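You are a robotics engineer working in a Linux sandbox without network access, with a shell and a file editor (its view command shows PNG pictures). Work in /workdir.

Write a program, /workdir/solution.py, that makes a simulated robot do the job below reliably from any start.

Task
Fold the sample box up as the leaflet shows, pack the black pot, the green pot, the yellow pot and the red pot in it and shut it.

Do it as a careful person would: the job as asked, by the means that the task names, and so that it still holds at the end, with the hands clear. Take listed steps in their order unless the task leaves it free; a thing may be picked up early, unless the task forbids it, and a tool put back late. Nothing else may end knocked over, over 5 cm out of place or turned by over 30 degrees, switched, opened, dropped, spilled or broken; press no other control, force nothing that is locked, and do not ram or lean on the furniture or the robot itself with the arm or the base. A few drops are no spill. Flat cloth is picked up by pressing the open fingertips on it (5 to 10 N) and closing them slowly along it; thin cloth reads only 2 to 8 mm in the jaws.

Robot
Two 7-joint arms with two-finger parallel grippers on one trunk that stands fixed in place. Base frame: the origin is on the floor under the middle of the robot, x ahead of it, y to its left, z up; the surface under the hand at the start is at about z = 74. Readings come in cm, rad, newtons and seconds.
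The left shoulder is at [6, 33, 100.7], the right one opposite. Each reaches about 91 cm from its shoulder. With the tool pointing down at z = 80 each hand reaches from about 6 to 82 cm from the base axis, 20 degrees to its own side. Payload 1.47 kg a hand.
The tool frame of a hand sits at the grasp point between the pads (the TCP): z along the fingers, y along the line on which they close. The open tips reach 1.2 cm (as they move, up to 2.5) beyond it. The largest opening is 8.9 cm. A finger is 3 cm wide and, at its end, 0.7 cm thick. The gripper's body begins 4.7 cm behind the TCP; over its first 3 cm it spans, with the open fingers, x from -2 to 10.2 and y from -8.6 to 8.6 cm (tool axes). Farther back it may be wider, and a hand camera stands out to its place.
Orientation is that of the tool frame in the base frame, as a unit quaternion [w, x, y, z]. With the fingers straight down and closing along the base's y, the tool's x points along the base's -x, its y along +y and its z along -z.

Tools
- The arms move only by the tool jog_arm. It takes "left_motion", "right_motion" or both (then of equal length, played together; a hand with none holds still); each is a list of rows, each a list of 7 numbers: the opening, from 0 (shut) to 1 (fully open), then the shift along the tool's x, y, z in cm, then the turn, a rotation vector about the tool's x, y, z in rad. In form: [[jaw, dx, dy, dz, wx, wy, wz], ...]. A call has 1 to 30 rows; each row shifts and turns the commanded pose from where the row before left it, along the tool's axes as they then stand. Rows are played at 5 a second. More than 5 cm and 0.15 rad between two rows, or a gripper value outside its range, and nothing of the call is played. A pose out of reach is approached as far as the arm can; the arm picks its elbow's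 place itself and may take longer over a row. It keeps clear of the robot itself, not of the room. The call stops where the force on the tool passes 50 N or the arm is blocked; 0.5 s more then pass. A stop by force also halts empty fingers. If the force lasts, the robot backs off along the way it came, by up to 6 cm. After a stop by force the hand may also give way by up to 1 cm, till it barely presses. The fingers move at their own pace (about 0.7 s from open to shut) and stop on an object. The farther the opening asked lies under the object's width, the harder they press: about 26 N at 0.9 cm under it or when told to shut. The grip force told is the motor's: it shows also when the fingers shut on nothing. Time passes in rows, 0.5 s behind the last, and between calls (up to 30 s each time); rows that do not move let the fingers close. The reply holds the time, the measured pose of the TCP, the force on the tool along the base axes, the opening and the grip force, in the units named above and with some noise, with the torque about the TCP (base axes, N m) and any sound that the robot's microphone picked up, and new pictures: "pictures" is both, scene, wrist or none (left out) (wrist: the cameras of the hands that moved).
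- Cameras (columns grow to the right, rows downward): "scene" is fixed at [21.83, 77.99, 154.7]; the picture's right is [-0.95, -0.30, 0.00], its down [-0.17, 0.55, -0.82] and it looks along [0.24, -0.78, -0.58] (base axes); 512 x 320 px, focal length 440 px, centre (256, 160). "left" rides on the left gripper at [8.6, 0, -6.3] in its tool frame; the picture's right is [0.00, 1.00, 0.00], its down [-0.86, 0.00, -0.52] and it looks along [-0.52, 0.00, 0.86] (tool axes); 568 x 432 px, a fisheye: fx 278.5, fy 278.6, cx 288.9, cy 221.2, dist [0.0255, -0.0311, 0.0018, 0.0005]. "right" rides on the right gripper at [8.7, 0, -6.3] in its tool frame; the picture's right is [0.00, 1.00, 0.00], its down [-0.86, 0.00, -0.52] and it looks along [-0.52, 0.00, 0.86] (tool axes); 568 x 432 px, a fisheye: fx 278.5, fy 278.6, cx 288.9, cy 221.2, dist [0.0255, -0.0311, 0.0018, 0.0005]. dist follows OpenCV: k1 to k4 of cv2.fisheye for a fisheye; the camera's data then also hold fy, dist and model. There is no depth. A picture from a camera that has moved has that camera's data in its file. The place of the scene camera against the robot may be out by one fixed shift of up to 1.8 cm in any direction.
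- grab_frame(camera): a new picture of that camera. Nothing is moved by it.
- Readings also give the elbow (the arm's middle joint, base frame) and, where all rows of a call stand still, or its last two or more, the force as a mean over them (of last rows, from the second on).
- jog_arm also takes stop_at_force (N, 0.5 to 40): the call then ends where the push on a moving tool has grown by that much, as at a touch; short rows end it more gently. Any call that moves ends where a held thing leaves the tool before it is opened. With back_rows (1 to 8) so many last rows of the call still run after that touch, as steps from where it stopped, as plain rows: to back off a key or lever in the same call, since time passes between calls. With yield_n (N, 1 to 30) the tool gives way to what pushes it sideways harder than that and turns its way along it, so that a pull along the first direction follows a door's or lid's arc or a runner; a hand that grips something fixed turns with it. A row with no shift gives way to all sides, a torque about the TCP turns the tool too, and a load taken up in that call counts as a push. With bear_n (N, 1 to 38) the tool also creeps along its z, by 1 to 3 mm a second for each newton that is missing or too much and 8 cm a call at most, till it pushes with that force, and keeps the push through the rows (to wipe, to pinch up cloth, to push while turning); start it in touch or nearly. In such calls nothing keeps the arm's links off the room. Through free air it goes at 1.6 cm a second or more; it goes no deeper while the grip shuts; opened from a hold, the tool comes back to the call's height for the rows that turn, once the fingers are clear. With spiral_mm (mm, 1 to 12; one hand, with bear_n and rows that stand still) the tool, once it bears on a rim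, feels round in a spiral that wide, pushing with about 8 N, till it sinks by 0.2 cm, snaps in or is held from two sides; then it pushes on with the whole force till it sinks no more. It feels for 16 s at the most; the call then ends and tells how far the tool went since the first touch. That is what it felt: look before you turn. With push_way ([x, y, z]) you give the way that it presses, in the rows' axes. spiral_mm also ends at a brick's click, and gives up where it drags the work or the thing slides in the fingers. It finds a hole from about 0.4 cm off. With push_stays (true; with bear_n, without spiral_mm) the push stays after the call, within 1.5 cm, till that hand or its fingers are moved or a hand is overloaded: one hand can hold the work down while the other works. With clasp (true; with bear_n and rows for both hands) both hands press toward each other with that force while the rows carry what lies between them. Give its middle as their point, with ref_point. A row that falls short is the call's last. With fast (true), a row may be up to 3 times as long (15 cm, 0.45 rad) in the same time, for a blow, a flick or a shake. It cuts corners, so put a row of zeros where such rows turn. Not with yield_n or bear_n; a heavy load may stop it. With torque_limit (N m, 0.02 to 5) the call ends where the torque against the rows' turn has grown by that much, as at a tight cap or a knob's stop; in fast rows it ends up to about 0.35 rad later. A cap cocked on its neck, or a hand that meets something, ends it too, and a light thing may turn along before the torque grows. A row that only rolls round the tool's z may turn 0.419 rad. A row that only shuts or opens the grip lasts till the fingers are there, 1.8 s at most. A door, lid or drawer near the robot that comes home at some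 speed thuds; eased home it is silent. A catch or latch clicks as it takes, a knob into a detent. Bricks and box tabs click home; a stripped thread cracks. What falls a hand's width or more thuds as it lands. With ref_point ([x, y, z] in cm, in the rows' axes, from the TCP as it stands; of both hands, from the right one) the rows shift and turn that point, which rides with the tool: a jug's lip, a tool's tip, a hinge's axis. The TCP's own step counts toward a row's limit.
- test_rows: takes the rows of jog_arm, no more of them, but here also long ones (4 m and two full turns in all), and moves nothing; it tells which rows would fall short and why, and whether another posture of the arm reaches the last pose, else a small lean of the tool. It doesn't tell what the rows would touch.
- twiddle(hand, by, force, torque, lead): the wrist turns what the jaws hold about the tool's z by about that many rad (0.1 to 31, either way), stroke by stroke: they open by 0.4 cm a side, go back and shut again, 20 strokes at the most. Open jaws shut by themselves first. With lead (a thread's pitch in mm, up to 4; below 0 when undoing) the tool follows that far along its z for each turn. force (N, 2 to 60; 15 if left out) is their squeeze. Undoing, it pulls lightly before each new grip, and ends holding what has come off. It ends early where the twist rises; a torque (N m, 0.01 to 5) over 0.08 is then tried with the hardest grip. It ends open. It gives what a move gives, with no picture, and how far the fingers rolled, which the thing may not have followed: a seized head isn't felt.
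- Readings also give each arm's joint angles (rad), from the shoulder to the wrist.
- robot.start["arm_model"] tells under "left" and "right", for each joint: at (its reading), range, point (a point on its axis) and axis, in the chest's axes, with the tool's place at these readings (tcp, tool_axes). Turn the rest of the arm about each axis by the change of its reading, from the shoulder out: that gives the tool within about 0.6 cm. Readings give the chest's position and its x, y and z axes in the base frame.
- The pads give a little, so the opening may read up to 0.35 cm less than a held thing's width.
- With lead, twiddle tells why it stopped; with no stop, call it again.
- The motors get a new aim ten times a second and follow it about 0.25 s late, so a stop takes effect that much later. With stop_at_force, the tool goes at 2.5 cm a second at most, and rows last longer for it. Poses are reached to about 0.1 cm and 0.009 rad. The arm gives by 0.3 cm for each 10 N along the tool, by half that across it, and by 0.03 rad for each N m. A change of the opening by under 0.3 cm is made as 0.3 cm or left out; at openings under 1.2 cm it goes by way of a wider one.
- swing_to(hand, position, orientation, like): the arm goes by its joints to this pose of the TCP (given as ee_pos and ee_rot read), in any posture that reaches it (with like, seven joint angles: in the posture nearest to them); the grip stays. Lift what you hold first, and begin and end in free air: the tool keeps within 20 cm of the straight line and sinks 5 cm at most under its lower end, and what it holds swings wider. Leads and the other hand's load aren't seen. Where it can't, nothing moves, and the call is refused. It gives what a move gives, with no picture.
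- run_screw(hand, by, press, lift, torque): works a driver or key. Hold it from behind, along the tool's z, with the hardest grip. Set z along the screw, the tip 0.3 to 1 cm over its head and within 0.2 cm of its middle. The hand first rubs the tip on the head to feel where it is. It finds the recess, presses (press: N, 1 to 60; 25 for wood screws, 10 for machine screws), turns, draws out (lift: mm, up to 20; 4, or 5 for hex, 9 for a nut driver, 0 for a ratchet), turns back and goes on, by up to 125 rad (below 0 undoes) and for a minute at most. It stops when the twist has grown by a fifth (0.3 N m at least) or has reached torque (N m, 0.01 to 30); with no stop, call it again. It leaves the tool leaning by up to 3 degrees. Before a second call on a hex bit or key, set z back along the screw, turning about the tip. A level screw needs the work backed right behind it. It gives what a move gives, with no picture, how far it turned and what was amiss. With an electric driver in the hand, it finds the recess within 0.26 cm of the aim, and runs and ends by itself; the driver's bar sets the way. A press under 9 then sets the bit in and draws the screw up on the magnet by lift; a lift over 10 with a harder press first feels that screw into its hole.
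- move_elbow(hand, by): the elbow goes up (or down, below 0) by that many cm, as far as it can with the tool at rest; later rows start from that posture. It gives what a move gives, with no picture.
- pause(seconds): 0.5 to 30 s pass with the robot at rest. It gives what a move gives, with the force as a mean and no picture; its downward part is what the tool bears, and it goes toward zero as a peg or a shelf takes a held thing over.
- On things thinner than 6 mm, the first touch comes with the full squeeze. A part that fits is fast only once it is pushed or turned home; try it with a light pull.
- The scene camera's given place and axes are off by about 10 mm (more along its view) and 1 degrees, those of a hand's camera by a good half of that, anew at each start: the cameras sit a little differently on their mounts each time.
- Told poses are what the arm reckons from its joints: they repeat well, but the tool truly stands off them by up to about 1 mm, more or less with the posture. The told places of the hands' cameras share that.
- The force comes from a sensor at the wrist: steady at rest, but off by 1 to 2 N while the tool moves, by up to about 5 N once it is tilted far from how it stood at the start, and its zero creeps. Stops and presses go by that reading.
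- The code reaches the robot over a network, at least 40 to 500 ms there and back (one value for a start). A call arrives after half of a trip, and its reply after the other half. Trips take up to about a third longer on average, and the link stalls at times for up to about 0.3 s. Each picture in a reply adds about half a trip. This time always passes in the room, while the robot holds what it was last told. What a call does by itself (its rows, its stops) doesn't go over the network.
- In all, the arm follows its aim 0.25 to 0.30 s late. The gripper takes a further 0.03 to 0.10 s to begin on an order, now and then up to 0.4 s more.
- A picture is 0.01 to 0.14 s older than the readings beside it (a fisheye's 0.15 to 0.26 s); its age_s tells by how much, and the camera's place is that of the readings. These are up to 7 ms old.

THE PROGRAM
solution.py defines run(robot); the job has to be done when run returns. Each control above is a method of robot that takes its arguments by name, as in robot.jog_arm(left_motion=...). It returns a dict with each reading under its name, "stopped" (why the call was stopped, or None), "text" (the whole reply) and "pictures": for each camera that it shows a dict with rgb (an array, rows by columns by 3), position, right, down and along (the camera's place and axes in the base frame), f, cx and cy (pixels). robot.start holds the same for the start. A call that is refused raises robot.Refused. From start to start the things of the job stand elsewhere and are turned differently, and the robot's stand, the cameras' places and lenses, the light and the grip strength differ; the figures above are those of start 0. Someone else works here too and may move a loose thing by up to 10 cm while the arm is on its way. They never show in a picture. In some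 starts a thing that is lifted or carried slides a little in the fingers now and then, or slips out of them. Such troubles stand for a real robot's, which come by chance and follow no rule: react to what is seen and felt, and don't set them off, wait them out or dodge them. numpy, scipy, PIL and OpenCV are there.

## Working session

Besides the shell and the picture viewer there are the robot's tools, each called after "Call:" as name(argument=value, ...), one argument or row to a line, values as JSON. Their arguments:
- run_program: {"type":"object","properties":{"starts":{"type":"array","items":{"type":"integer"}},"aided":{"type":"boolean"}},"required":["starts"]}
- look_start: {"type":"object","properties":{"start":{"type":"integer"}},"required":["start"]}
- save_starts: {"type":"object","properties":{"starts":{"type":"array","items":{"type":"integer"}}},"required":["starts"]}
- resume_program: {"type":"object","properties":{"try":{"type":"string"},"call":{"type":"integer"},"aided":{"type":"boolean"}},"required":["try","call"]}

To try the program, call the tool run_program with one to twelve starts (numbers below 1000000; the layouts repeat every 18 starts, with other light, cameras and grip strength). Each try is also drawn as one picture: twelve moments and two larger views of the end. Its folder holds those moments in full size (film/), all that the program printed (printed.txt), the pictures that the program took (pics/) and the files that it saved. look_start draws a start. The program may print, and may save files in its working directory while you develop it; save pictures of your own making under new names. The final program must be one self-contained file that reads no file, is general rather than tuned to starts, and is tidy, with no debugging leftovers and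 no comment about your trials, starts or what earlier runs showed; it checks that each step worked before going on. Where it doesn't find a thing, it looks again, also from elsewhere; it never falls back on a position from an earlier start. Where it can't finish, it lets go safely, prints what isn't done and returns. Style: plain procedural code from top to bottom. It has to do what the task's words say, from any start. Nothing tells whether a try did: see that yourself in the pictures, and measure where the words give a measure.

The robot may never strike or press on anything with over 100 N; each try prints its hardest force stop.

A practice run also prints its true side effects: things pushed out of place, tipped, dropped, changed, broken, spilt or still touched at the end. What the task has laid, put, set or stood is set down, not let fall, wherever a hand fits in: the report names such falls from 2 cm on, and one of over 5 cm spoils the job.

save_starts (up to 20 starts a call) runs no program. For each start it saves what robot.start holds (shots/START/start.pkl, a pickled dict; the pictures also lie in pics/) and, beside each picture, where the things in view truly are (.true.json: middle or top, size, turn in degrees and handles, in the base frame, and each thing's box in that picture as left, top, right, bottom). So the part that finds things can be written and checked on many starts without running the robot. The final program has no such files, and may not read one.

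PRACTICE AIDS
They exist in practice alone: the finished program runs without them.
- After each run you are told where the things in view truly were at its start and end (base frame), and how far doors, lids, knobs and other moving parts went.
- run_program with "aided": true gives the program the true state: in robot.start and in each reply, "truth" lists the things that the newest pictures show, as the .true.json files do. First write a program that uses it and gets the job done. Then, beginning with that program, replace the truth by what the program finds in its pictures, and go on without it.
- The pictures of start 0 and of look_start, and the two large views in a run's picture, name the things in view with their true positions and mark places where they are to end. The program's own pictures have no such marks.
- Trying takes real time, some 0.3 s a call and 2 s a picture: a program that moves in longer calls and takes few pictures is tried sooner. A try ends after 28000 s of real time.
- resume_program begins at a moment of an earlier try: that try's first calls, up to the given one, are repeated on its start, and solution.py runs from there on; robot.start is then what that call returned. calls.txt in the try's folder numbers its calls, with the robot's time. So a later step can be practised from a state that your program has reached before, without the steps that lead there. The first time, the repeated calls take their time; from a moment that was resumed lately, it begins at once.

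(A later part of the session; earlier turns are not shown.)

```bash
cd /workdir; ls; wc -l src/*.py; cat src/a_core.py
```

```text
build.sh
cam.py
clear.py
cn.py
dev_tail.py
kin.py
lay.py
lib0.py
lib1.py
mont.py
off.py
pics
pr.sh
runs
shots
solution.py
src
start0
t1.py
t2.py
t3.py
t4.py
t5.py
t6.py
t7.py
tmp
  262 src/a_core.py
  233 src/b_vision.py
   91 src/c_look.py
  282 src/d_fold.py
  160 src/e_pots.py
   61 src/f_run.py
 1089 total
"""Fold the sample box, pack the four pots in it and shut it.

Lengths are in cm and angles in degrees. Most places are given in the box
frame: its origin is on the table under the middle of the box's floor, y points
to the lid and x away from the robot (so it is a mirrored frame when the lid
lies to the robot's right). The "lid hand" is the one on the lid's side, the
"front hand" is the other.
"""
import cv2
import numpy as np
from scipy.optimize import least_squares
from scipy.spatial.transform import Rotation

X, Y, Z = np.eye(3)
HANDS = ("left", "right")
LID, FRONT = 1, -1
SIDES = {-1: "near", 1: "far"}
ENDS = {FRONT: "front", LID: "back"}
COLOURS = ("black", "green", "yellow", "red")

CARD = 0.3
POT_HEIGHT = 2.5
SLOTS = np.array([[-3.5, 3.6, CARD], [3.5, 3.6, CARD], [-3.5, -3.1, CARD], [3.5, -3.1, CARD]])

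FULL_OPENING = 8.89
POSTURE = [0.2, 0.1, 0.4, 2.0, 0.0, 1.0, 0.6]
JOINT_GIVE = np.array([0.4, 1.1, 1.3, 1.1, 3.0, 1.7, 8.0]) * 1e-5
EVEN_GIVE = 0.025

now = {}


def sin(angle):
    return np.sin(np.radians(angle))


def cos(angle):
    return np.cos(np.radians(angle))


def turn(vector):
    return Rotation.from_rotvec(vector, degrees=True).as_matrix()


def need(condition, complaint):
    if not condition:
        raise RuntimeError(complaint)


# ------------------------------------------------------------------ the blank

def mirrored(half):
    return half + [(-x, y) for x, y in reversed(half)]


# name: (parent, distance of the crease from the origin, way out from it, flat outline)
PANELS = {
    "floor": (None, 0.0, Y, mirrored([(8.15, -8.65), (8.15, 8.66)])),
    "front wall": ("floor", 8.65, -Y, mirrored([(8.15, -8.65), (8.15, -13.75)])),
    "wall top": ("front wall", 13.75, -Y, mirrored([(7.8, -13.75), (7.8, -14.43)])),
    "inner wall": ("wall top", 14.43, -Y, mirrored(
        [(7.8, -14.43), (7.5, -19.2), (6.07, -19.2), (6.07, -19.5), (2.8, -19.5), (2.8, -19.2)])),
    "back wall": ("floor", 8.66, Y, mirrored([(8.15, 8.66), (8.15, 13.76)])),
    "lid": ("back wall", 13.76, Y, mirrored([(7.85, 13.76), (7.85, 30.07)])),
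    "flap": ("lid", 30.07, Y, mirrored([(7.3, 30.07), (6.1, 34.4)])),
}
for s, side in SIDES.items():
    PANELS[f"{side} side"] = ("floor", 8.15, s * X, [
        (s * 8.15, -8.32), (s * 13.15, -8.32), (s * 13.15, 8.32), (s * 8.15, 8.32)])
    PANELS[f"{side} wing"] = ("lid", 7.72, s * X, [(s * x, y) for x, y in (
        (7.72, 14.35), (9.22, 15.1), (10.72, 16.9), (12.0, 19.2), (12.0, 27.8), (7.72, 29.45))])
    for e, end in ENDS.items():
        PANELS[f"{side} {end} ear"] = (f"{side} side", 8.32, e * Y, [(s * x, e * y) for x, y in (
            (8.4, 8.32), (13.0, 8.32), (13.0, 12.2), (12.0, 14.2), (8.4, 14.2))])

# What the fingers and hands need beside the flat blank: (left, right, front, back)
FINGER_LANES = [np.array([(x0, y0), (x1, y0), (x1, y1), (x0, y1)], np.float32) for x0, x1, y0, y1 in (
    (13, 17, -1.6, 1.6), (12, 15.8, 21.9, 25.1), (-1.5, 1.5, -23.2, -19), (-13, 13.5, 12, 39))]


def box_frame(place=None):
    """Origin and axes of the box frame for a place (x, y, turn) of the box."""
    x, y, yaw = now["place"] if place is None else place
    return np.array([x, y, now["table"]]), turn(yaw * Z) @ np.diag([1, now["mirror"], 1])


def to_box(points, place=None):
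    origin, axes = box_frame(place)
    return (points - origin) @ axes


def to_base(points, place=None):
    origin, axes = box_frame(place)
    return points @ axes.T + origin


def folded(place, angles):
    """For each panel, the rotation and shift that take it from the flat blank to the base frame."""
    origin, axes = box_frame(place)
    frames = {None: (axes, origin)}
    for name, (parent, distance, out, _) in PANELS.items():
        axes, origin = frames[parent]
        crease = distance * out + CARD / 2 * Z
        fold = turn(angles[name] * np.cross(out, Z))
        frames[name] = (axes @ fold, origin + axes @ (crease - fold @ crease))
    return [frames[name] for name in PANELS]


def faces(place, angles):
    """The corners of both faces of every panel, in the base frame."""
    return [np.array([(x, y, z) for x, y in panel[3]]) @ axes.T + origin
            for panel, (axes, origin) in zip(PANELS.values(), folded(place, angles)) for z in (0, CARD)]


def rim_points():
    """Points along the panels' edges: their panel, flat position and the edge's direction."""
    index, points, ways = [], [], []
    for i, (_, _, _, outline) in enumerate(PANELS.values()):
        corners = np.array([(x, y, CARD / 2) for x, y in outline])
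        for a, b in zip(corners, np.roll(corners, -1, axis=0)):
            length = np.linalg.norm(b - a)
            for along in np.arange(0.5, length - 0.45, 0.5):
                index.append(i)
                points.append(a + (b - a) * along / length)
                ways.append((b - a) / length)
    return np.array(index), np.array(points), np.array(ways)


RIM_PANEL, RIM_POINT, RIM_WAY = rim_points()


# ------------------------------------------------------------------- the arms

def reading(hand, name):
    return now["reply"][f"{hand}_{name}"]


def tool_pose(hand):
    w, x, y, z = reading(hand, "ee_rot")
    return np.array(reading(hand, "ee_pos"), float), Rotation.from_quat([x, y, z, w]).as_matrix()


def take_stock(hand):
    """Take the measured pose as the one from which the next rows start."""
    now["aim"][hand] = (*tool_pose(hand), now["aim"][hand][2])


def finger_reach(opening):
    """How far the fingertips stand out beyond the TCP."""
    return np.sqrt(5.5 ** 2 - ((opening - 1.8) / 2) ** 2) - 2.98


def tip(hand):
    position, axes = tool_pose(hand)
    return to_box(position + axes[:, 2] * finger_reach(min(reading(hand, "grip_width"), FULL_OPENING)))


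def force(hand):
    return np.array(reading(hand, "force")) @ box_frame()[1]


def give(hand, load):
    """How far the fingertips yield to a force on them, in the arm's present posture."""
    model = now["arm model"][hand]
    axes, origin = np.eye(3), np.array(now["reply"]["chest position"], float)
    levers = []
    for point, axis, zero, angle in zip(
            np.array(model["point"]), np.array(model["axis"]), model["at"], reading(hand, "joint angles")):
        levers.append(np.cross(axes @ axis, to_base(tip(hand)) - (axes @ point + origin)))
        joint = turn(np.degrees(angle - zero) * axis)
        axes, origin = axes @ joint, origin + axes @ (point - joint @ point)
    jacobian = np.array(levers) @ box_frame()[1]
    return jacobian.T @ (JOINT_GIVE * (jacobian @ load)) + EVEN_GIVE * load


def stance(camera=0.0, x=0.0, y=0.0):
    """Tool axes: fingers down, the camera at that bearing, the wrist leaning so far toward x and y."""
    return turn([-y, x, 0]) @ turn(camera * Z) @ np.diag([1.0, -1.0, -1.0])


def pose(point, axes, opening=0.0, offset=(0, 0, 0), place=None):
    """The aim that puts the fingertips, or a point at that offset from them, at a point."""
    position = np.array(point, float) - axes @ (np.array(offset, float) + finger_reach(opening) * Z)
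    return to_base(position, place), box_frame(place)[1] @ axes @ np.diag([1, now["mirror"], 1]), opening


def touching(point, axes, way=-Z):
    """The aim that puts the corner of the shut fingertips that leads along a way at a point."""
    lead = np.clip(20 * (way @ axes), -1, 1)
    return pose(point, axes, offset=lead * [1.5, 0.45, 0])


def shifted(hand, shift=(0, 0, 0), opening=None):
    position, axes, old = now["aim"][hand]
    return position + box_frame()[1] @ np.array(shift, float), axes, old if opening is None else opening


def play(paths, step=4.0, dwell=0, **options):
    """Move each hand through its list of aims, all in step; give the reason of a stop, if any."""
    count = max(len(path) for path in paths.values()) + dwell
    rows = {hand: [] for hand in paths}
    for i in range(count):
        legs = {}
        for hand, path in paths.items():
            start, axes, _ = now["aim"][hand]
            end, end_axes, opening = now["aim"][hand] = path[min(i, len(path) - 1)]
            legs[hand] = (axes, end - start, Rotation.from_matrix(axes.T @ end_axes).as_rotvec(), opening)
        parts = max(max(1, np.linalg.norm(shift) / step, np.linalg.norm(twist) / 0.14)
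                    for _, shift, twist, _ in legs.values())
        parts = int(np.ceil(parts - 1e-6))
        for hand, (axes, shift, twist, opening) in legs.items():
            for _ in range(parts):
                row = [np.clip(opening / FULL_OPENING, 0, 1), *(shift @ axes / parts), *(twist / parts)]
                rows[hand].append([float(value) for value in row])
                axes = axes @ Rotation.from_rotvec(twist / parts).as_matrix()
    for first in range(0, max(len(each) for each in rows.values()), 30):
        motions = {f"{hand}_motion": rows[hand][first:first + 30] for hand in paths}
        reply = now["reply"] = now["robot"].jog_arm(**motions, **options)
        now["clicks"] += reply["text"].count("click")
        if reply["stopped"]:
            for hand in paths:
                take_stock(hand)
            return reply["stopped"]
    return None


def move(paths, **options):
    """A move that has to run to its end."""
    stop = play(paths, **options)
    need(not stop, f"a move was stopped ({stop})")
    need("out of reach" not in now["reply"]["text"], "a pose was out of reach")


def travel(paths, **options):
    """A move that ends in free air, where any miss can be measured and made up."""
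    for _ in range(3):
        stop = play(paths, dwell=2, **options)
        need(not stop, f"a move was stopped ({stop})")
        missed = {}
        for hand, path in paths.items():
            position, axes = tool_pose(hand)
            twist = Rotation.from_matrix(axes.T @ path[-1][1]).magnitude()
            if np.linalg.norm(position - path[-1][0]) > 0.2 or twist > 0.015:
                take_stock(hand)
                missed[hand] = path[-1:]
        paths = missed
        if not paths:
            return
    need(all(np.linalg.norm(tool_pose(hand)[0] - path[-1][0]) < 0.6 for hand, path in paths.items()),
         "a pose was out of reach")


def swing(hand, aim):
    x, y, z, w = Rotation.from_matrix(aim[1]).as_quat().tolist()
    now["reply"] = now["robot"].swing_to(hand=hand, position=aim[0].tolist(), orientation=[w, x, y, z], like=POSTURE)
    take_stock(hand)


def wait(seconds):
    now["reply"] = now["robot"].pause(seconds=seconds)
```

```bash
cd /workdir; cat src/b_vision.py
```

```text
# ---------------------------------------------------------------- the cameras

CELL = 0.25
MAP_X, MAP_Y = np.meshgrid(np.arange(0, 110, CELL), np.arange(-80, 80, CELL), indexing="ij")


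def new_view(name, picture):
    rgb = cv2.GaussianBlur(np.asarray(picture["rgb"], np.float32), (0, 0), 0.7)
    warmth = rgb[..., 0] - rgb[..., 2]
    return {"name": name, "lens": picture, "rgb": rgb, "warmth": warmth, "tint": warmth / (rgb.sum(axis=2) + 30),
            "position": np.array(picture["position"], float),
            "axes": np.array([picture[axis] for axis in ("right", "down", "along")], float).T}


def snap(*names):
    return [new_view(name, now["robot"].grab_frame(camera=name)["pictures"][name]) for name in names]


def camera_pose(view, mounts=None):
    """The told place and axes of a camera, put right for how it sits on its mount."""
    mount = (mounts or now["mounts"]).get(view["name"], np.zeros(6))
    return view["position"] + view["axes"] @ mount[:3], view["axes"] @ turn(mount[3:])


def pixels(view, points):
    position, axes = camera_pose(view)
    lens = view["lens"]
    x, y, z = np.moveaxis((points - position) @ axes, -1, 0)
    if lens.get("model") == "fisheye":
        radius = np.hypot(x, y) + 1e-9
        angle = np.minimum(np.arctan2(radius, z), 1.5)
        scale = angle * np.polyval([*lens["dist"][::-1], 1], angle ** 2) / radius
    else:
        scale = 1 / np.maximum(z, 1e-3)
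    return np.stack([lens["cx"] + lens["f"] * scale * x, lens["cy"] + lens.get("fy", lens["f"]) * scale * y], -1)


def sample(view, layer, points):
    spots = np.clip(pixels(view, points), -10, 3000).astype(np.float32)
    return cv2.remap(view[layer], spots[..., 0], spots[..., 1], cv2.INTER_LINEAR)


def from_above(view, layer, height=0.0):
    """A layer of a picture as a map of the level plane at that height over the table."""
    return sample(view, layer, np.dstack([MAP_X, MAP_Y, np.full(MAP_X.shape, now["table"] + height)]))


def card_or_table(view, height=0.0):
    """A map that is 1 where the picture has the card's colour, -1 where it has the table's, else 0."""
    tint = from_above(view, "tint", height)
    return (tint > 0.09).astype(np.float32) - (tint < -0.07)


def on_table(points, eye):
    """Where points fall on the table as seen from a camera."""
    drop = np.maximum(eye[2] - points[..., 2:], 3.0)
    return eye + (points - eye) * (eye[2] - now["table"]) / drop


def cells(points):
    return (points[..., :2] - [MAP_X[0, 0], MAP_Y[0, 0]]) / CELL


def value_at(chart, points):
    row, column = np.clip(np.round(cells(points)).astype(int), 0, np.array(chart.shape[:2]) - 1).T
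    return chart[row, column]


def silhouette(view, outlines):
    """A map of the table that the box hides from a camera."""
    eye = camera_pose(view)[0]
    hidden = np.zeros(MAP_X.shape, np.uint8)
    for corners in outlines:
        cv2.fillPoly(hidden, [np.round(16 * cells(on_table(corners, eye))[:, ::-1]).astype(np.int32)], 1, shift=4)
    return hidden


def ring(inner, outer):
    span = np.arange(-int(outer / CELL), int(outer / CELL) + 1) * CELL
    radius = np.hypot(*np.meshgrid(span, span))
    return ((inner <= radius) & (radius <= outer)).astype(np.uint8)


def disc(radius):
    return ring(0, radius)


def search_box(views, yaws):
    """The place at which the box's silhouette best matches the pictures, and the match (1 at most)."""
    best = (-1.0, now["place"])
    charts = [card_or_table(view)[::2, ::2] for view in views]
    for yaw in yaws:
        x, y, _ = now["place"]
        outlines = faces((x, y, yaw), now["angles"])
        spectrum = 0
        for view, chart in zip(views, charts):
            inside = silhouette(view, outlines)[::2, ::2]
            around = cv2.dilate(inside, disc(2.5)[::2, ::2]) - inside
            pattern = (inside / max(inside.sum(), 1) - around / max(around.sum(), 1)).astype(np.float32)
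            spectrum = spectrum + cv2.mulSpectrums(cv2.dft(chart), cv2.dft(pattern), 0, conjB=True)
        match = np.fft.fftshift(cv2.idft(spectrum, flags=cv2.DFT_SCALE | cv2.DFT_REAL_OUTPUT)) / (2 * len(views))
        shift = (np.array(np.unravel_index(match.argmax(), match.shape)) - np.array(match.shape) // 2) * 2 * CELL
        if match.max() > best[0]:
            best = (match.max(), np.array([x + shift[0], y + shift[1], yaw]))
    return best[1], best[0]


def choose_folds(views, choices):
    """Of several sets of fold angles, take the one that the pictures bear out; the first wins a tie."""
    charts = [card_or_table(view) for view in views]
    scores = []
    for choice in choices:
        outlines = faces(now["place"], {**now["angles"], **choice})
        covered = sum((chart * silhouette(view, outlines)).sum() for view, chart in zip(views, charts))
        scores.append(covered * CELL ** 2 - 0.03 * sum(abs(choice[name] - choices[0][name]) for name in choice))
    now["angles"].update(choices[int(np.argmax(scores))])


def rim_in_base(place, angles, chosen, offset):
    """Chosen rim points, each moved by an offset in the flat blank, in the base frame."""
    axes, origins = (np.array(part)[RIM_PANEL[chosen]] for part in zip(*folded(place, angles)))
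    return np.einsum("nij,nj->ni", axes, RIM_POINT[chosen] + offset) + origins


def find_edges(view, span):
    """Follow the box's silhouette and find the step from card to table within so many pixels of it."""
    place, angles = now["place"], now["angles"]
    eye, axes = camera_pose(view)
    hidden = silhouette(view, faces(place, angles))
    every = np.arange(len(RIM_POINT))
    spot, ahead, above = (on_table(rim_in_base(place, angles, every, offset), eye)
                          for offset in (0, 0.1 * RIM_WAY, 0.1 * Z))
    out = np.cross(ahead - spot, Z)
    out /= np.linalg.norm(out, axis=1, keepdims=True) + 1e-9
    sign = value_at(hidden, spot - 0.6 * out).astype(int) - value_at(hidden, spot + 0.6 * out)
    chosen = np.flatnonzero(sign)
    out = (sign[:, None] * out)[chosen]
    face = np.sign(((above - spot)[chosen] * out).sum(axis=1))[:, None] * CARD / 2 * Z
    spot = on_table(rim_in_base(place, angles, chosen, face), eye)
    pitch = 0.1 / (np.linalg.norm(pixels(view, spot + 0.1 * out) - pixels(view, spot), axis=1) + 1e-3)

    offsets = np.arange(-span - 3, span + 3.1, 0.5)
    line = spot[:, None] + (pitch[:, None] * offsets)[..., None] * out[:, None]
    warmth, tint = sample(view, "warmth", line), sample(view, "tint", line)
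    fall = warmth[:, 4:-8] - warmth[:, 8:-4]
    fitting = (tint[:, :-12] > 0.06) & (tint[:, 12:] < -0.07)
    peak = np.clip(np.argmax(fall * fitting, axis=1), 1, fall.shape[1] - 2)
    rows = np.arange(len(peak))
    before, top, after = (fall[rows, peak + k] for k in (-1, 0, 1))
    found = fitting[rows, peak] & (top >= np.maximum(before, after)) & (top > 8)
    offset = offsets[peak + 6] + 0.25 * (after - before) / (2 * top - before - after + 1e-6)
    rays = (spot + (offset * pitch)[:, None] * out - eye) @ axes
    return view, chosen[found], face[found], out[found], pitch[found], rays[found]


def fit_box(views, loose=(), calibrate=False):
    """Fit the box's place and the loose folds, or the cameras' mounts, to the edges in the pictures.

    Gives the number of edge points that fit and their share of all that were found.
    """
    cameras = HANDS if calibrate else ()
    values = np.concatenate([now["place"], [0.0], [now["angles"][name] for name in loose],
                             *(now["mounts"][name] for name in cameras)])
    expected = np.concatenate([values[:4 + len(loose)], np.zeros(6 * len(cameras))])
    spread = np.array([10, 10, 20, 0.2] + [5.0] * len(loose) + [0.3] * 6 * len(cameras))

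    def unpack(values):
        angles = {**now["angles"], **dict(zip(loose, values[4:]))}
        mounts = {**now["mounts"], **dict(zip(cameras, values[4 + len(loose):].reshape(-1, 6)))}
        return values[:3], angles, mounts

    def misses(values):
        place, angles, mounts = unpack(values)
        parts = []
        for view, chosen, face, out, pitch, rays in edges:
            eye, axes = camera_pose(view, mounts)
            rays = rays @ axes.T
            seen = eye + rays * (now["table"] - eye[2]) / rays[:, 2:]
            model = on_table(rim_in_base(place, angles, chosen, face), eye)
            parts.append(((seen - model) * out).sum(axis=1) / pitch - values[3])
        return np.concatenate(parts)

    for span, slack in ((16, 4.0), (10, 2.0), (5, 1.0), (3, 0.7)):
        edges = [find_edges(view, span) for view in views]
        for _ in range(2):
            weights = (1 + (misses(values) / slack) ** 2) ** -0.5
            values = least_squares(lambda v: np.concatenate([weights * misses(v), (v - expected) / spread]),
                                   values, method="lm", max_nfev=3 * (len(values) + 1)).x
        now["place"], now["angles"], now["mounts"] = unpack(values)
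    edges = [find_edges(view, 8) for view in views]
    good = np.abs(misses(values)) < 1.5
    return good.sum(), good.sum() / max(len(good), 1)




def find_table(views):
    """A map of the bare table top."""
    seen = np.any([card_or_table(view) < 0 for view in views], axis=0).astype(np.uint8)
    count, patches, sizes, _ = cv2.connectedComponentsWithStats(cv2.morphologyEx(seen, cv2.MORPH_OPEN, disc(0.8)))
    need(count > 1, "the table was not found")
    return (patches == 1 + sizes[1:, cv2.CC_STAT_AREA].argmax()).astype(np.uint8)


def mean_over(chart, shape):
    return cv2.filter2D(chart, -1, shape / shape.sum())


def find_pots(views):
    """The pots' places by colour: each shows a white label in the ring of its cap."""
    cap = np.argwhere(ring(1.6, 1.9)) - int(1.9 / CELL)
    found = []
    for view in views:
        rgb = from_above(view, "rgb", POT_HEIGHT)
        white, label = rgb.min(axis=2), mean_over(rgb, disc(1.1))
        contrast = 1 - (cv2.dilate(white, ring(1.7, 2.1)) + 20) / (label.min(axis=2) + 20)
        score = cv2.GaussianBlur(contrast, (0, 0), 0.6)
        surround = mean_over(np.abs(card_or_table(view, POT_HEIGHT)), ring(2.5, 4.5))
        peaks = (score == cv2.dilate(score, disc(2.0))) & (score > 0.15) & (surround > 0.4)
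        for cell in np.argwhere(peaks[8:-8, 8:-8]) + 8:
            r, g, b = (rgb[tuple((cell + cap).T)] / label[tuple(cell)]).T
            likeness = np.array([0.2 - np.ptp([r, g, b], axis=0) / 2, g - (r + b) / 2, np.minimum(r, g) - b, r - g])
            votes = ((likeness == likeness.max(axis=0)) & (likeness > 0.05)).mean(axis=1)
            near = tuple(slice(i - 2, i + 3) for i in cell)
            weight = np.maximum(score[near] - 0.6 * score[tuple(cell)], 0)
            place = np.array([*(np.average(chart[near], weights=weight) for chart in (MAP_X, MAP_Y)), now["table"]])
            if votes.max() > 0.75:
                found.append((score[tuple(cell)], COLOURS[votes.argmax()], place))
    pots = {}
    for _, colour, place in sorted(found, key=lambda each: -each[0]):
        if colour not in pots and all(np.linalg.norm(place - other) > 3 for other in pots.values()):
            pots[colour] = place
    return pots
```

```bash
cd /workdir; cat src/c_look.py
```

```text
# ------------------------------------------------------------ finding things

def arm(end):
    """The hand on the lid's side (LID) or on the front wall's side (FRONT)."""
    return HANDS[0] if end * now["mirror"] > 0 else HANDS[1]


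def lid_is_up():
    return now["angles"]["back wall"] > 10


def go_to_lookouts(x=-5.5, lean=-10.0, spread=0.0):
    """Lift both hands clear of the card and take them, apart, to where they see the box."""
    crowded = tip(arm(LID))[1] - tip(arm(FRONT))[1] < 25
    paths = {}
    for end in (LID, FRONT):
        hand = arm(end)
        high = lid_is_up() and end == LID
        rise = max(0.0, (24 if high else 11) - tip(hand)[2])
        paths[hand] = [shifted(hand, rise * Z), shifted(hand, [0, 8 * end * crowded, rise], 0.0),
                       pose([x, 5 + (15 + spread) * end, 24 if high else 19], stance(0, lean))]
    travel(paths)


def locate(views, loose=()):
    """Bring the box's place and the loose folds up to date; tell whether the pictures bear them out."""
    place, _ = search_box(views, now["place"][2] + np.arange(-30, 31, 5))
    before = now["place"]
    if np.abs((place - before) / [2, 2, 7]).max() > 1:
        now["place"] = place
    for name in loose:
        choose_folds(views, [{name: angle} for angle in (now["angles"][name], *range(0, 101, 10))])
    count, share = fit_box(views, loose)
    return count > 60 and share > 0.7


def look(loose=()):
    for x, spread in ((-5.5, 0), (-3, -3), (-8, 4)):
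        go_to_lookouts(x, spread=spread)
        if locate(snap(*HANDS), loose):
            return
    need(False, "the box was not found")


def look_for_pots():
    for x, spread in ((8, 0), (3, 10), (8, -3), (-2, 0)):
        go_to_lookouts(x, -25, spread)
        views = snap(*HANDS)
        now["pots"] = find_pots(views)
        if locate(views) and len(now["pots"]) == len(COLOURS):
            return
    need(len(now["pots"]) == len(COLOURS), f"only these pots were found: {', '.join(now['pots'])}")
    look()


def feel_table():
    hand = arm(FRONT)
    travel({hand: [pose([0, 0, 15], stance()), pose([0, 0, 3], stance())]})
    need(play({hand: [pose([0, 0, -3], stance())]}, step=0.25, stop_at_force=4), "the table was not felt")
    now["table"] += tip(hand)[2] - CARD
    travel({hand: [shifted(hand, 15 * Z)]})


def survey_views(x, y, z, camera, lean):
    middle = (now["place"][0], np.clip(now["place"][1], -8, 8), 0)
    travel({arm(end): [pose([x, y * end, z], stance(camera * end, lean), place=middle)] for end in (LID, FRONT)})
    return snap(*HANDS)


def survey():
    """Find the blank, the table's height and near edge, and how the cameras sit on the hands."""
    for end in (LID, FRONT):
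        swing(arm(end), pose([-5, 26 * end, 30], stance(60 * end)))
    for x in (0, -6, 5, 0):
        views = survey_views(x, 20, 28, 90, 0)
        place, match = search_box(views, range(-180, 180, 5))
        if match < 0.35:
            continue
        now["mirror"] = 1 if cos(place[2]) > 0 else -1
        now["place"] = np.array([place[0], place[1], (place[2] + 90) % 180 - 90])
        views += survey_views(0, 16, 13, 45, 0) + survey_views(8, 16, 22, 0, -25)
        now["mounts"] = {hand: np.zeros(6) for hand in HANDS}
        count, share = fit_box(views, calibrate=True)
        if count > 500 and share > 0.9:
            now["bare table"] = find_table(views)
            now["edge"] = MAP_X[np.argmax(now["bare table"].sum(axis=1) * CELL > 15), 0]
            now["pots"] = find_pots(views)
            return
    need(False, "the blank was not found")
```

```bash
cd /workdir; cat src/d_fold.py
```

```text
# ------------------------------------------------------------------- folding

def come_down(targets):
    """Take each hand to over its aim, then down to it, feeling for anything in the way."""
    hover = {hand: [(position + max(0.0, now["table"] + 11.5 - position[2]) * Z, axes, opening)]
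             for hand, (position, axes, opening) in targets.items()}
    travel(hover)
    move({hand: [aim] for hand, aim in targets.items()}, step=0.5, dwell=1, stop_at_force=8)


def press(hand, point, axes, load=25.0):
    """Press the shut fingertips on a point and leave them so."""
    idle = force(hand)[2]
    move({hand: [touching(point + 0.1 * Z, axes), touching(point - give(hand, load * Z), axes)]}, step=0.5, dwell=2)
    need(force(hand)[2] - idle > load / 2, "the card was not felt under the fingers")


def hold_down(holder, x, y, axes, others, load=25.0):
    """Pin the card to the table at (x, y) while the other hand comes down to its aim."""
    point = np.array([x, y, CARD])
    come_down({holder: touching(point + 1.2 * Z, axes), **others})
    press(holder, point, axes, load)


def lift_edge(hand, crease, out, width, axes):
    """Raise a flat panel: press against its edge and carry the edge up round the crease by friction."""
    def at(reach, height, load=0 * Z):
        return touching(crease + reach * out + height * Z - give(hand, load), axes, -out)

    move({hand: [at(width - 1.5, 0.5), at(width - 1.5, CARD, 6 * Z)]}, step=1, dwell=2)
    level = tip(hand)[2] - 0.2
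    move({hand: [at(width - 1.5, level + 0.7), at(width + 0.6, level + 0.7), at(width + 0.6, level)]}, step=1, dwell=2)
    level, idle = 2 * level - tip(hand)[2], force(hand)
    for reach in (width, width - 0.25, width - 0.5):
        move({hand: [at(reach + 0.2, level)] + [at(reach, level, load * out) for load in (0, 3, 6)]}, step=0.5, dwell=2)
        if (force(hand) - idle) @ out > 3:
            break
    need((force(hand) - idle) @ out > 3, "the panel's edge was not felt")
    crease = crease + out * ((tip(hand) - crease) @ out - 1.5 - width)
    move({hand: [at(width, level - 0.25, 8 * out)]}, dwell=2)
    arc = [at(width * cos(a), level - 0.3 + width * sin(a),
              13 * (cos(a) * out + sin(a) * Z) + min(4, a / 4) * (sin(a) * out - cos(a) * Z))
           for a in np.linspace(0, 54, 19)]
    move({hand: arc}, dwell=2)
    need((force(hand) - idle) @ out > 1.5, "the panel's edge slipped off the fingers")
    move({hand: [at(reach, width * sin(54) - 0.5) for reach in (0.8 * width, width + 0.4)]}, step=1.5)


def push_up(hand, crease, out, width, stance_at):
    """From under a raised panel's edge, push it nearly upright."""
    start = [touching(crease + (width + 0.4) * out + height * Z, stance_at(54), -out) for height in (3, 0.7, 0.7)]
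    arc = [touching(crease + width * cos(a) * out + max(0.7, width * sin(a) - 1.4) * Z - give(hand, 5 * out),
                    stance_at(max(a, 54)), -out) for a in np.linspace(22, 80, 11)]
    move({hand: start + arc}, step=1.5)


def on_back(hand, crease, out, radius, angle, axes, load=0.0):
    """The aim that puts the fingertips on the back of a panel that stands at an angle."""
    along, back = cos(angle) * out + sin(angle) * Z, sin(angle) * out - cos(angle) * Z
    return touching(crease + CARD / 2 * (Z + back) + radius * along - give(hand, load * back), axes, -back)


def fold_panel(name, end, middle, width, holding, stance_at, radius, beyond, seconds):
    """Fold a panel so far beyond its place that it springs back to it, while the other hand holds the card."""
    hand = arm(end)
    _, distance, out, _ = PANELS[name]
    crease = distance * out + middle * Y
    flat = now["angles"][name] < 20
    start = crease + (width - 1.5 if flat else width + 0.6) * out + (2.2 if flat else 3) * Z
    hold_down(arm(-end), *holding, {hand: touching(start, stance_at(0), -out)}, 28)
    if flat:
        lift_edge(hand, crease, out, width, stance_at(0))
    push_up(hand, crease, out, width, stance_at)
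    arc = np.linspace(90, beyond, 13)
    loads = 5 + 0.3 * np.maximum(arc - 130, 0) * name.endswith("side")
    move({hand: [on_back(hand, crease, out, radius, a, stance_at(a), load) for a, load in zip(arc, loads)]}, dwell=2)
    wait(seconds)
    back = [on_back(hand, crease, out, radius, a, stance_at(beyond)) for a in np.arange(beyond - 20, 55, -20)]
    move({hand: back})


def beside(side, end):
    """The stances of a hand that folds a panel inward from that side, and of the hand that holds."""
    def stance_at(angle):
        return stance(end * (side < 0) * np.interp(angle, [30, 80], [0, 30]), 0, end * np.interp(angle, [60, 100], [0, 15]))
    return stance_at, stance(-30 * end, -10 * side, -20 * end)


def fold_side(side):
    name = f"{SIDES[side]} side"
    stance_at, holding = beside(side, FRONT)
    beyond = 147 + 1.5 * (88 - now["angles"][name]) * (now["angles"][name] > 78)
    fold_panel(name, FRONT, 0, 5.0, (-3.8 * side, 1, holding), stance_at, 3.6, beyond, 20)
    now["angles"][name] = 87.0


def fold_wing(side):
    name = f"{SIDES[side]} wing"
    stance_at, holding = beside(side, LID)
    fold_panel(name, LID, 23.5, 4.3, (-4.2 * side, 22.5, holding), stance_at, 3.0, 162, 3)
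    now["angles"][name] = 93.0


def fold_flap():
    """The flap is left springy, so that it will bear on the front wall and keep the lid shut."""
    fold_panel("flap", LID, 0, 4.33, (0, 20, stance(0, 0, -20)), lambda angle: stance(90), 3.0, 120, 0.5)
    now["angles"]["flap"] = 63.0


def square_side(hand, side, y, axes):
    """Push a side that was drawn outward upright again."""
    def at(x, z):
        return touching([side * x, y, z], axes, -side * X)
    move({hand: [at(10.5, 7.5), at(10.5, 5.5), at(10.5, 3.5), at(9.5, 3.5), at(8.8, 3.5), at(8.3, 3.5)]
          + [at(8.0, 3.5)] * 3 + [at(9.5, 3.5), at(9.5, 7.5)]})


def fold_ears(end):
    """Swing the ears at one end inward with a fingertip, round their upright creases."""
    hand, holding = arm(end), stance(0, 0, -20 * end)
    hold_down(arm(-end), 0, -3 * end, holding, {})
    for side in (1, -1):
        name = f"{SIDES[side]} {ENDS[end]} ear"
        if now["angles"][name] > 75:
            continue
        arc = []
        for a in (-45, -20, *np.linspace(0, 166, 17)):
            along, back = np.array([-side * sin(a), end * cos(a), 0]), np.array([side * cos(a), end * sin(a), 0])
            axes = stance(0, -10 * side * np.clip((a - 70) / 60, 0, 1), 10 * end)
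            clear = CARD / 2 + np.abs(back @ axes) @ [1.5, 0.5, 0]
            arc.append(pose(np.array([8.15 * side, 8.32 * end, 0.9]) + 3.6 * along + clear * back, axes))
        come_down({hand: arc[0]})
        move({hand: arc[1:]}, dwell=12)
        move({hand: arc[-3:-10:-2] + [arc[-10]]})
        move({hand: [shifted(hand, 6.5 * Z)]})
        now["angles"][name] = 90.0
    for side in (-1, 1):
        square_side(hand, side, 6 * end, stance(0, 0, 15 * end))


def on_inner_wall(wall, top, total, reach):
    """A point on the back of the inner wall, for the angles of the front wall, the wall top and all three."""
    def along(angle):
        return np.array([0, -cos(angle), sin(angle)])
    return (np.array([0, -8.65, CARD / 2]) + 5.1 * along(wall) + 0.68 * along(wall + top)
            + reach * along(total) + CARD / 2 * along(total - 90))


def crease_front(hand):
    """Break in the three creases of the front wall, so that it will roll over the ears."""
    axes = stance(-90)

    def at(y, z, load=(0, 0, 0)):
        return touching(np.array([0, y, z]) - give(hand, np.array(load, float)), axes, Y)

    if now["angles"]["front wall"] < 30:
        come_down({hand: at(-17.6, 2.2)})
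        lift_edge(hand, -14.15 * Y, -Y, 5.05, axes)
        arc = []
        for total in range(20, 189, 8):
            wall, top = np.interp(total, [50, 90, 165], [0, 32, 90]), np.interp(total, [20, 60], [0, 12])
            _, y, z = on_inner_wall(wall, top, total, 4.72) - 1.5 * Z if total < 90 else on_inner_wall(wall, top, total, 3.2)
            arc.append(at(y, max(0.7, z), (0, -4 * sin(total) - 2 * (total < 50), 4 * max(0, -cos(total)))))
        move({hand: [at(-19.6, 0.7)] * 2}, step=1.5)
        move({hand: arc}, dwell=2)
        move({hand: [arc[-4], arc[-7], arc[-10], at(-15, 8), at(-15, 2.5)]}, step=2)
    else:
        come_down({hand: at(-15, 2.5)})
    upright = [at(-8.8 - 5.8 * cos(a), 5.95 * sin(a) - 1.6, (0, -4, 0)) for a in range(42, 91, 8)]
    move({hand: upright + [at(-8.8, z, (0, -4, 0)) for z in (5, 5.7, 6.4)]}, dwell=2)
    for angles in ((0, 10, 20, 30, 45), (55, 65, 75, 85, 90)):
        move({hand: [at(-8.65 + 1.2 * sin(a), max(5.4, 5.25 + 1.2 * cos(a)),
                        np.interp(a, [0, 20, 90], [8, 18, 28]) * np.array([0, -cos(0.85 * a), sin(0.85 * a)]))
                     for a in angles]}, dwell=3)
    move({hand: [at(-7.8, 6.5), at(-9.5, 8), at(-12, 10), at(-12, 11)]}, step=1)


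def roll_front(hand):
    """Roll the inner wall over between the jaws, pinch it flat and push its tabs into the floor's slots."""
    roll = []
    for total in range(120, 271, 5):
        wall, top = np.interp(total, [135, 200], [50, 90]), np.interp(total, [135, 200, 270], [42, 55, 90])
        point = on_inner_wall(wall, top, total, 3.2)
        opening = min(5.4, point[1] + 8.8 + np.clip((235 - total) / 25, 0, 1.4)) if total > 180 else 5.4
        roll.append(pose(point - give(hand, 4 * Z), stance(0, 0, -15 * np.clip((255 - total) / 50, 0, 1)), opening,
                         [0, -opening / 2 - 0.45 * (total < 180), 0]))
    travel({hand: [(roll[0][0] + 3 * Z, *roll[0][1:]), roll[0]]})
    for part in (roll[1:15], roll[15:23], roll[23:]):
        move({hand: part}, dwell=2)
    clicks, idle = now["clicks"], force(hand)[2]
    move({hand: [shifted(hand, opening=0.0)]}, dwell=3)
    for _ in range(5):
        if reading(hand, "grip_width") > 1.05:
            move({hand: [shifted(hand, 0.3 * Z)]}, dwell=3)
    for _ in range(8):
        if now["clicks"] < clicks + 2 and force(hand)[2] < 30:
            move({hand: [shifted(hand, -0.3 * Z)]}, dwell=3)
    move({hand: [shifted(hand, opening=3.5)] * 3 + [shifted(hand, 7 * Z, 3.5)]})
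    need(now["clicks"] >= clicks + 2, "the tabs did not click home")


def fold_front():
    hand = arm(FRONT)
    hold_down(arm(LID), 0, 3, stance(0, 0, 20), {})
    crease_front(hand)
    roll_front(hand)
    now["angles"].update({"front wall": 90.0, "wall top": 90.0, "inner wall": 90.0})
    move({arm(LID): [shifted(arm(LID), 10 * Z), shifted(arm(LID), [0, 12, 10])],
          hand: [pose([0, -8.3, 8], stance())]})
    move({hand: [pose([0, -8.3, 6.5], stance())]}, dwell=1)
    press(hand, np.array([0, -8.3, 5.5]), stance(), 30)


def behind_lid(angle):
    """The aim that puts the upright fingers behind the end of the lid, which stands at that angle."""
    return touching([0, 8.66 + 21.4 * cos(angle), 21.4 * sin(angle) - 2.35], stance(90), -Y)


def get_behind_lid(hand):
    """Bring the fingers down behind the raised lid; give the angle at which they are."""
    angle = now["angles"]["back wall"] + 0.76 * now["angles"]["lid"] - 2
    position, axes, _ = behind_lid(angle)
    position = position + 4 * box_frame()[1] @ Y
    over = np.array([*position[:2], max(position[2] + 12, tool_pose(hand)[0][2])])
    travel({hand: [(over, axes, 0.0), (position, axes, 0.0)]})
    return angle


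def raise_lid():
    """Pull the lid up by its flap, so that the back wall's crease gives and not the lid's."""
    hand, holding = arm(LID), (0, -1, stance(-90, 0, -15))

    def grip(angle, opening=0.0, reach=1.8):
        slope = np.interp(angle, [0, 45, 75], [68, 113, 122])
        radius = 21.41 + 0.15 * (angle > 0)
        return pose([0, 8.66 + radius * cos(angle) + reach * cos(slope), CARD / 2 + radius * sin(angle) + reach * sin(slope)],
                    stance(0, 0, 90 - slope), opening)

    hold_down(arm(FRONT), *holding, {})
    travel({hand: [grip(0, 3.5, 11), grip(0, 3.5, 6)]})
    move({hand: [grip(0, 3.5)]}, step=0.5, stop_at_force=8)
    move({hand: [grip(0)]}, dwell=2)
    need(reading(hand, "grip_width") > 0.1, "the flap was not caught")
    now["angles"]["back wall"] = 24.0
    move({hand: [grip(a) for a in np.linspace(0, 75, 26)]}, dwell=2)
    move({hand: [grip(a) for a in np.linspace(75, 35, 10)]}, dwell=2)
    move({hand: [grip(35, 3.5)] * 3 + [grip(35, 3.5, 7)]})
    start = get_behind_lid(hand)
    move({hand: [behind_lid(a) for a in np.arange(start, 97, 4)]})
    move({hand: [behind_lid(a) for a in range(90, 29, -10)]})
    move({hand: [shifted(hand, [0, 4, 6])]})
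    now["angles"]["back wall"] = 31.0


def on_lid(angle, reach, lean):
    """The aim that puts the fingertips on the lid's top when the lid is that far from shut."""
    back = np.array([0, sin(angle), cos(angle)])
    point = np.array([0, 8.66, 5.25]) + reach * np.array([0, -cos(angle), sin(angle)]) + CARD / 2 * back
    return touching(point, stance(90, 0, lean), -back)


def shut_lid():
    """One hand brings the lid over and down while the other tucks the flap in behind the front wall."""
    hand, helper = arm(LID), arm(FRONT)

    def tuck(y, z):
        return touching([0, y, z], stance(-90, 0, -10), Y)

    travel({helper: [tuck(-22, 12)]})
    start = get_behind_lid(hand)
    move({hand: [behind_lid(a) for a in np.arange(start, 93, 4)]})
    move({hand: [on_lid(a, np.interp(a, [25, 80], [10.5, 13.8]), np.interp(a, [50, 80], [15, 0]))
                 for a in range(80, 24, -5)]}, dwell=2)
    travel({helper: [tuck(-13, 9), tuck(-10.5, 7.6)]})
    move({helper: [tuck(-9.2, 7.5), tuck(-8.6, 6.9), tuck(-8, 6.4), tuck(-7.5, 6.1), tuck(-7.2, 6)]}, step=0.5, dwell=2)
    move({hand: [on_lid(a, 10.5, 15) for a in (23, 21, 19, 17, 15, 14, 13)]}, dwell=2)
    move({helper: [tuck(-9, 6.5), tuck(-13, 9), tuck(-22, 12)]})
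    move({hand: [on_lid(a, 11.5, 15) for a in (10, 7, 4, 2, 0, -1)]}, dwell=2)
    move({hand: [shifted(hand, Z), shifted(hand, 8 * Z)]}, step=1)
    now["angles"].update({"back wall": 90.0, "lid": 90.0, "flap": 90.0})
```

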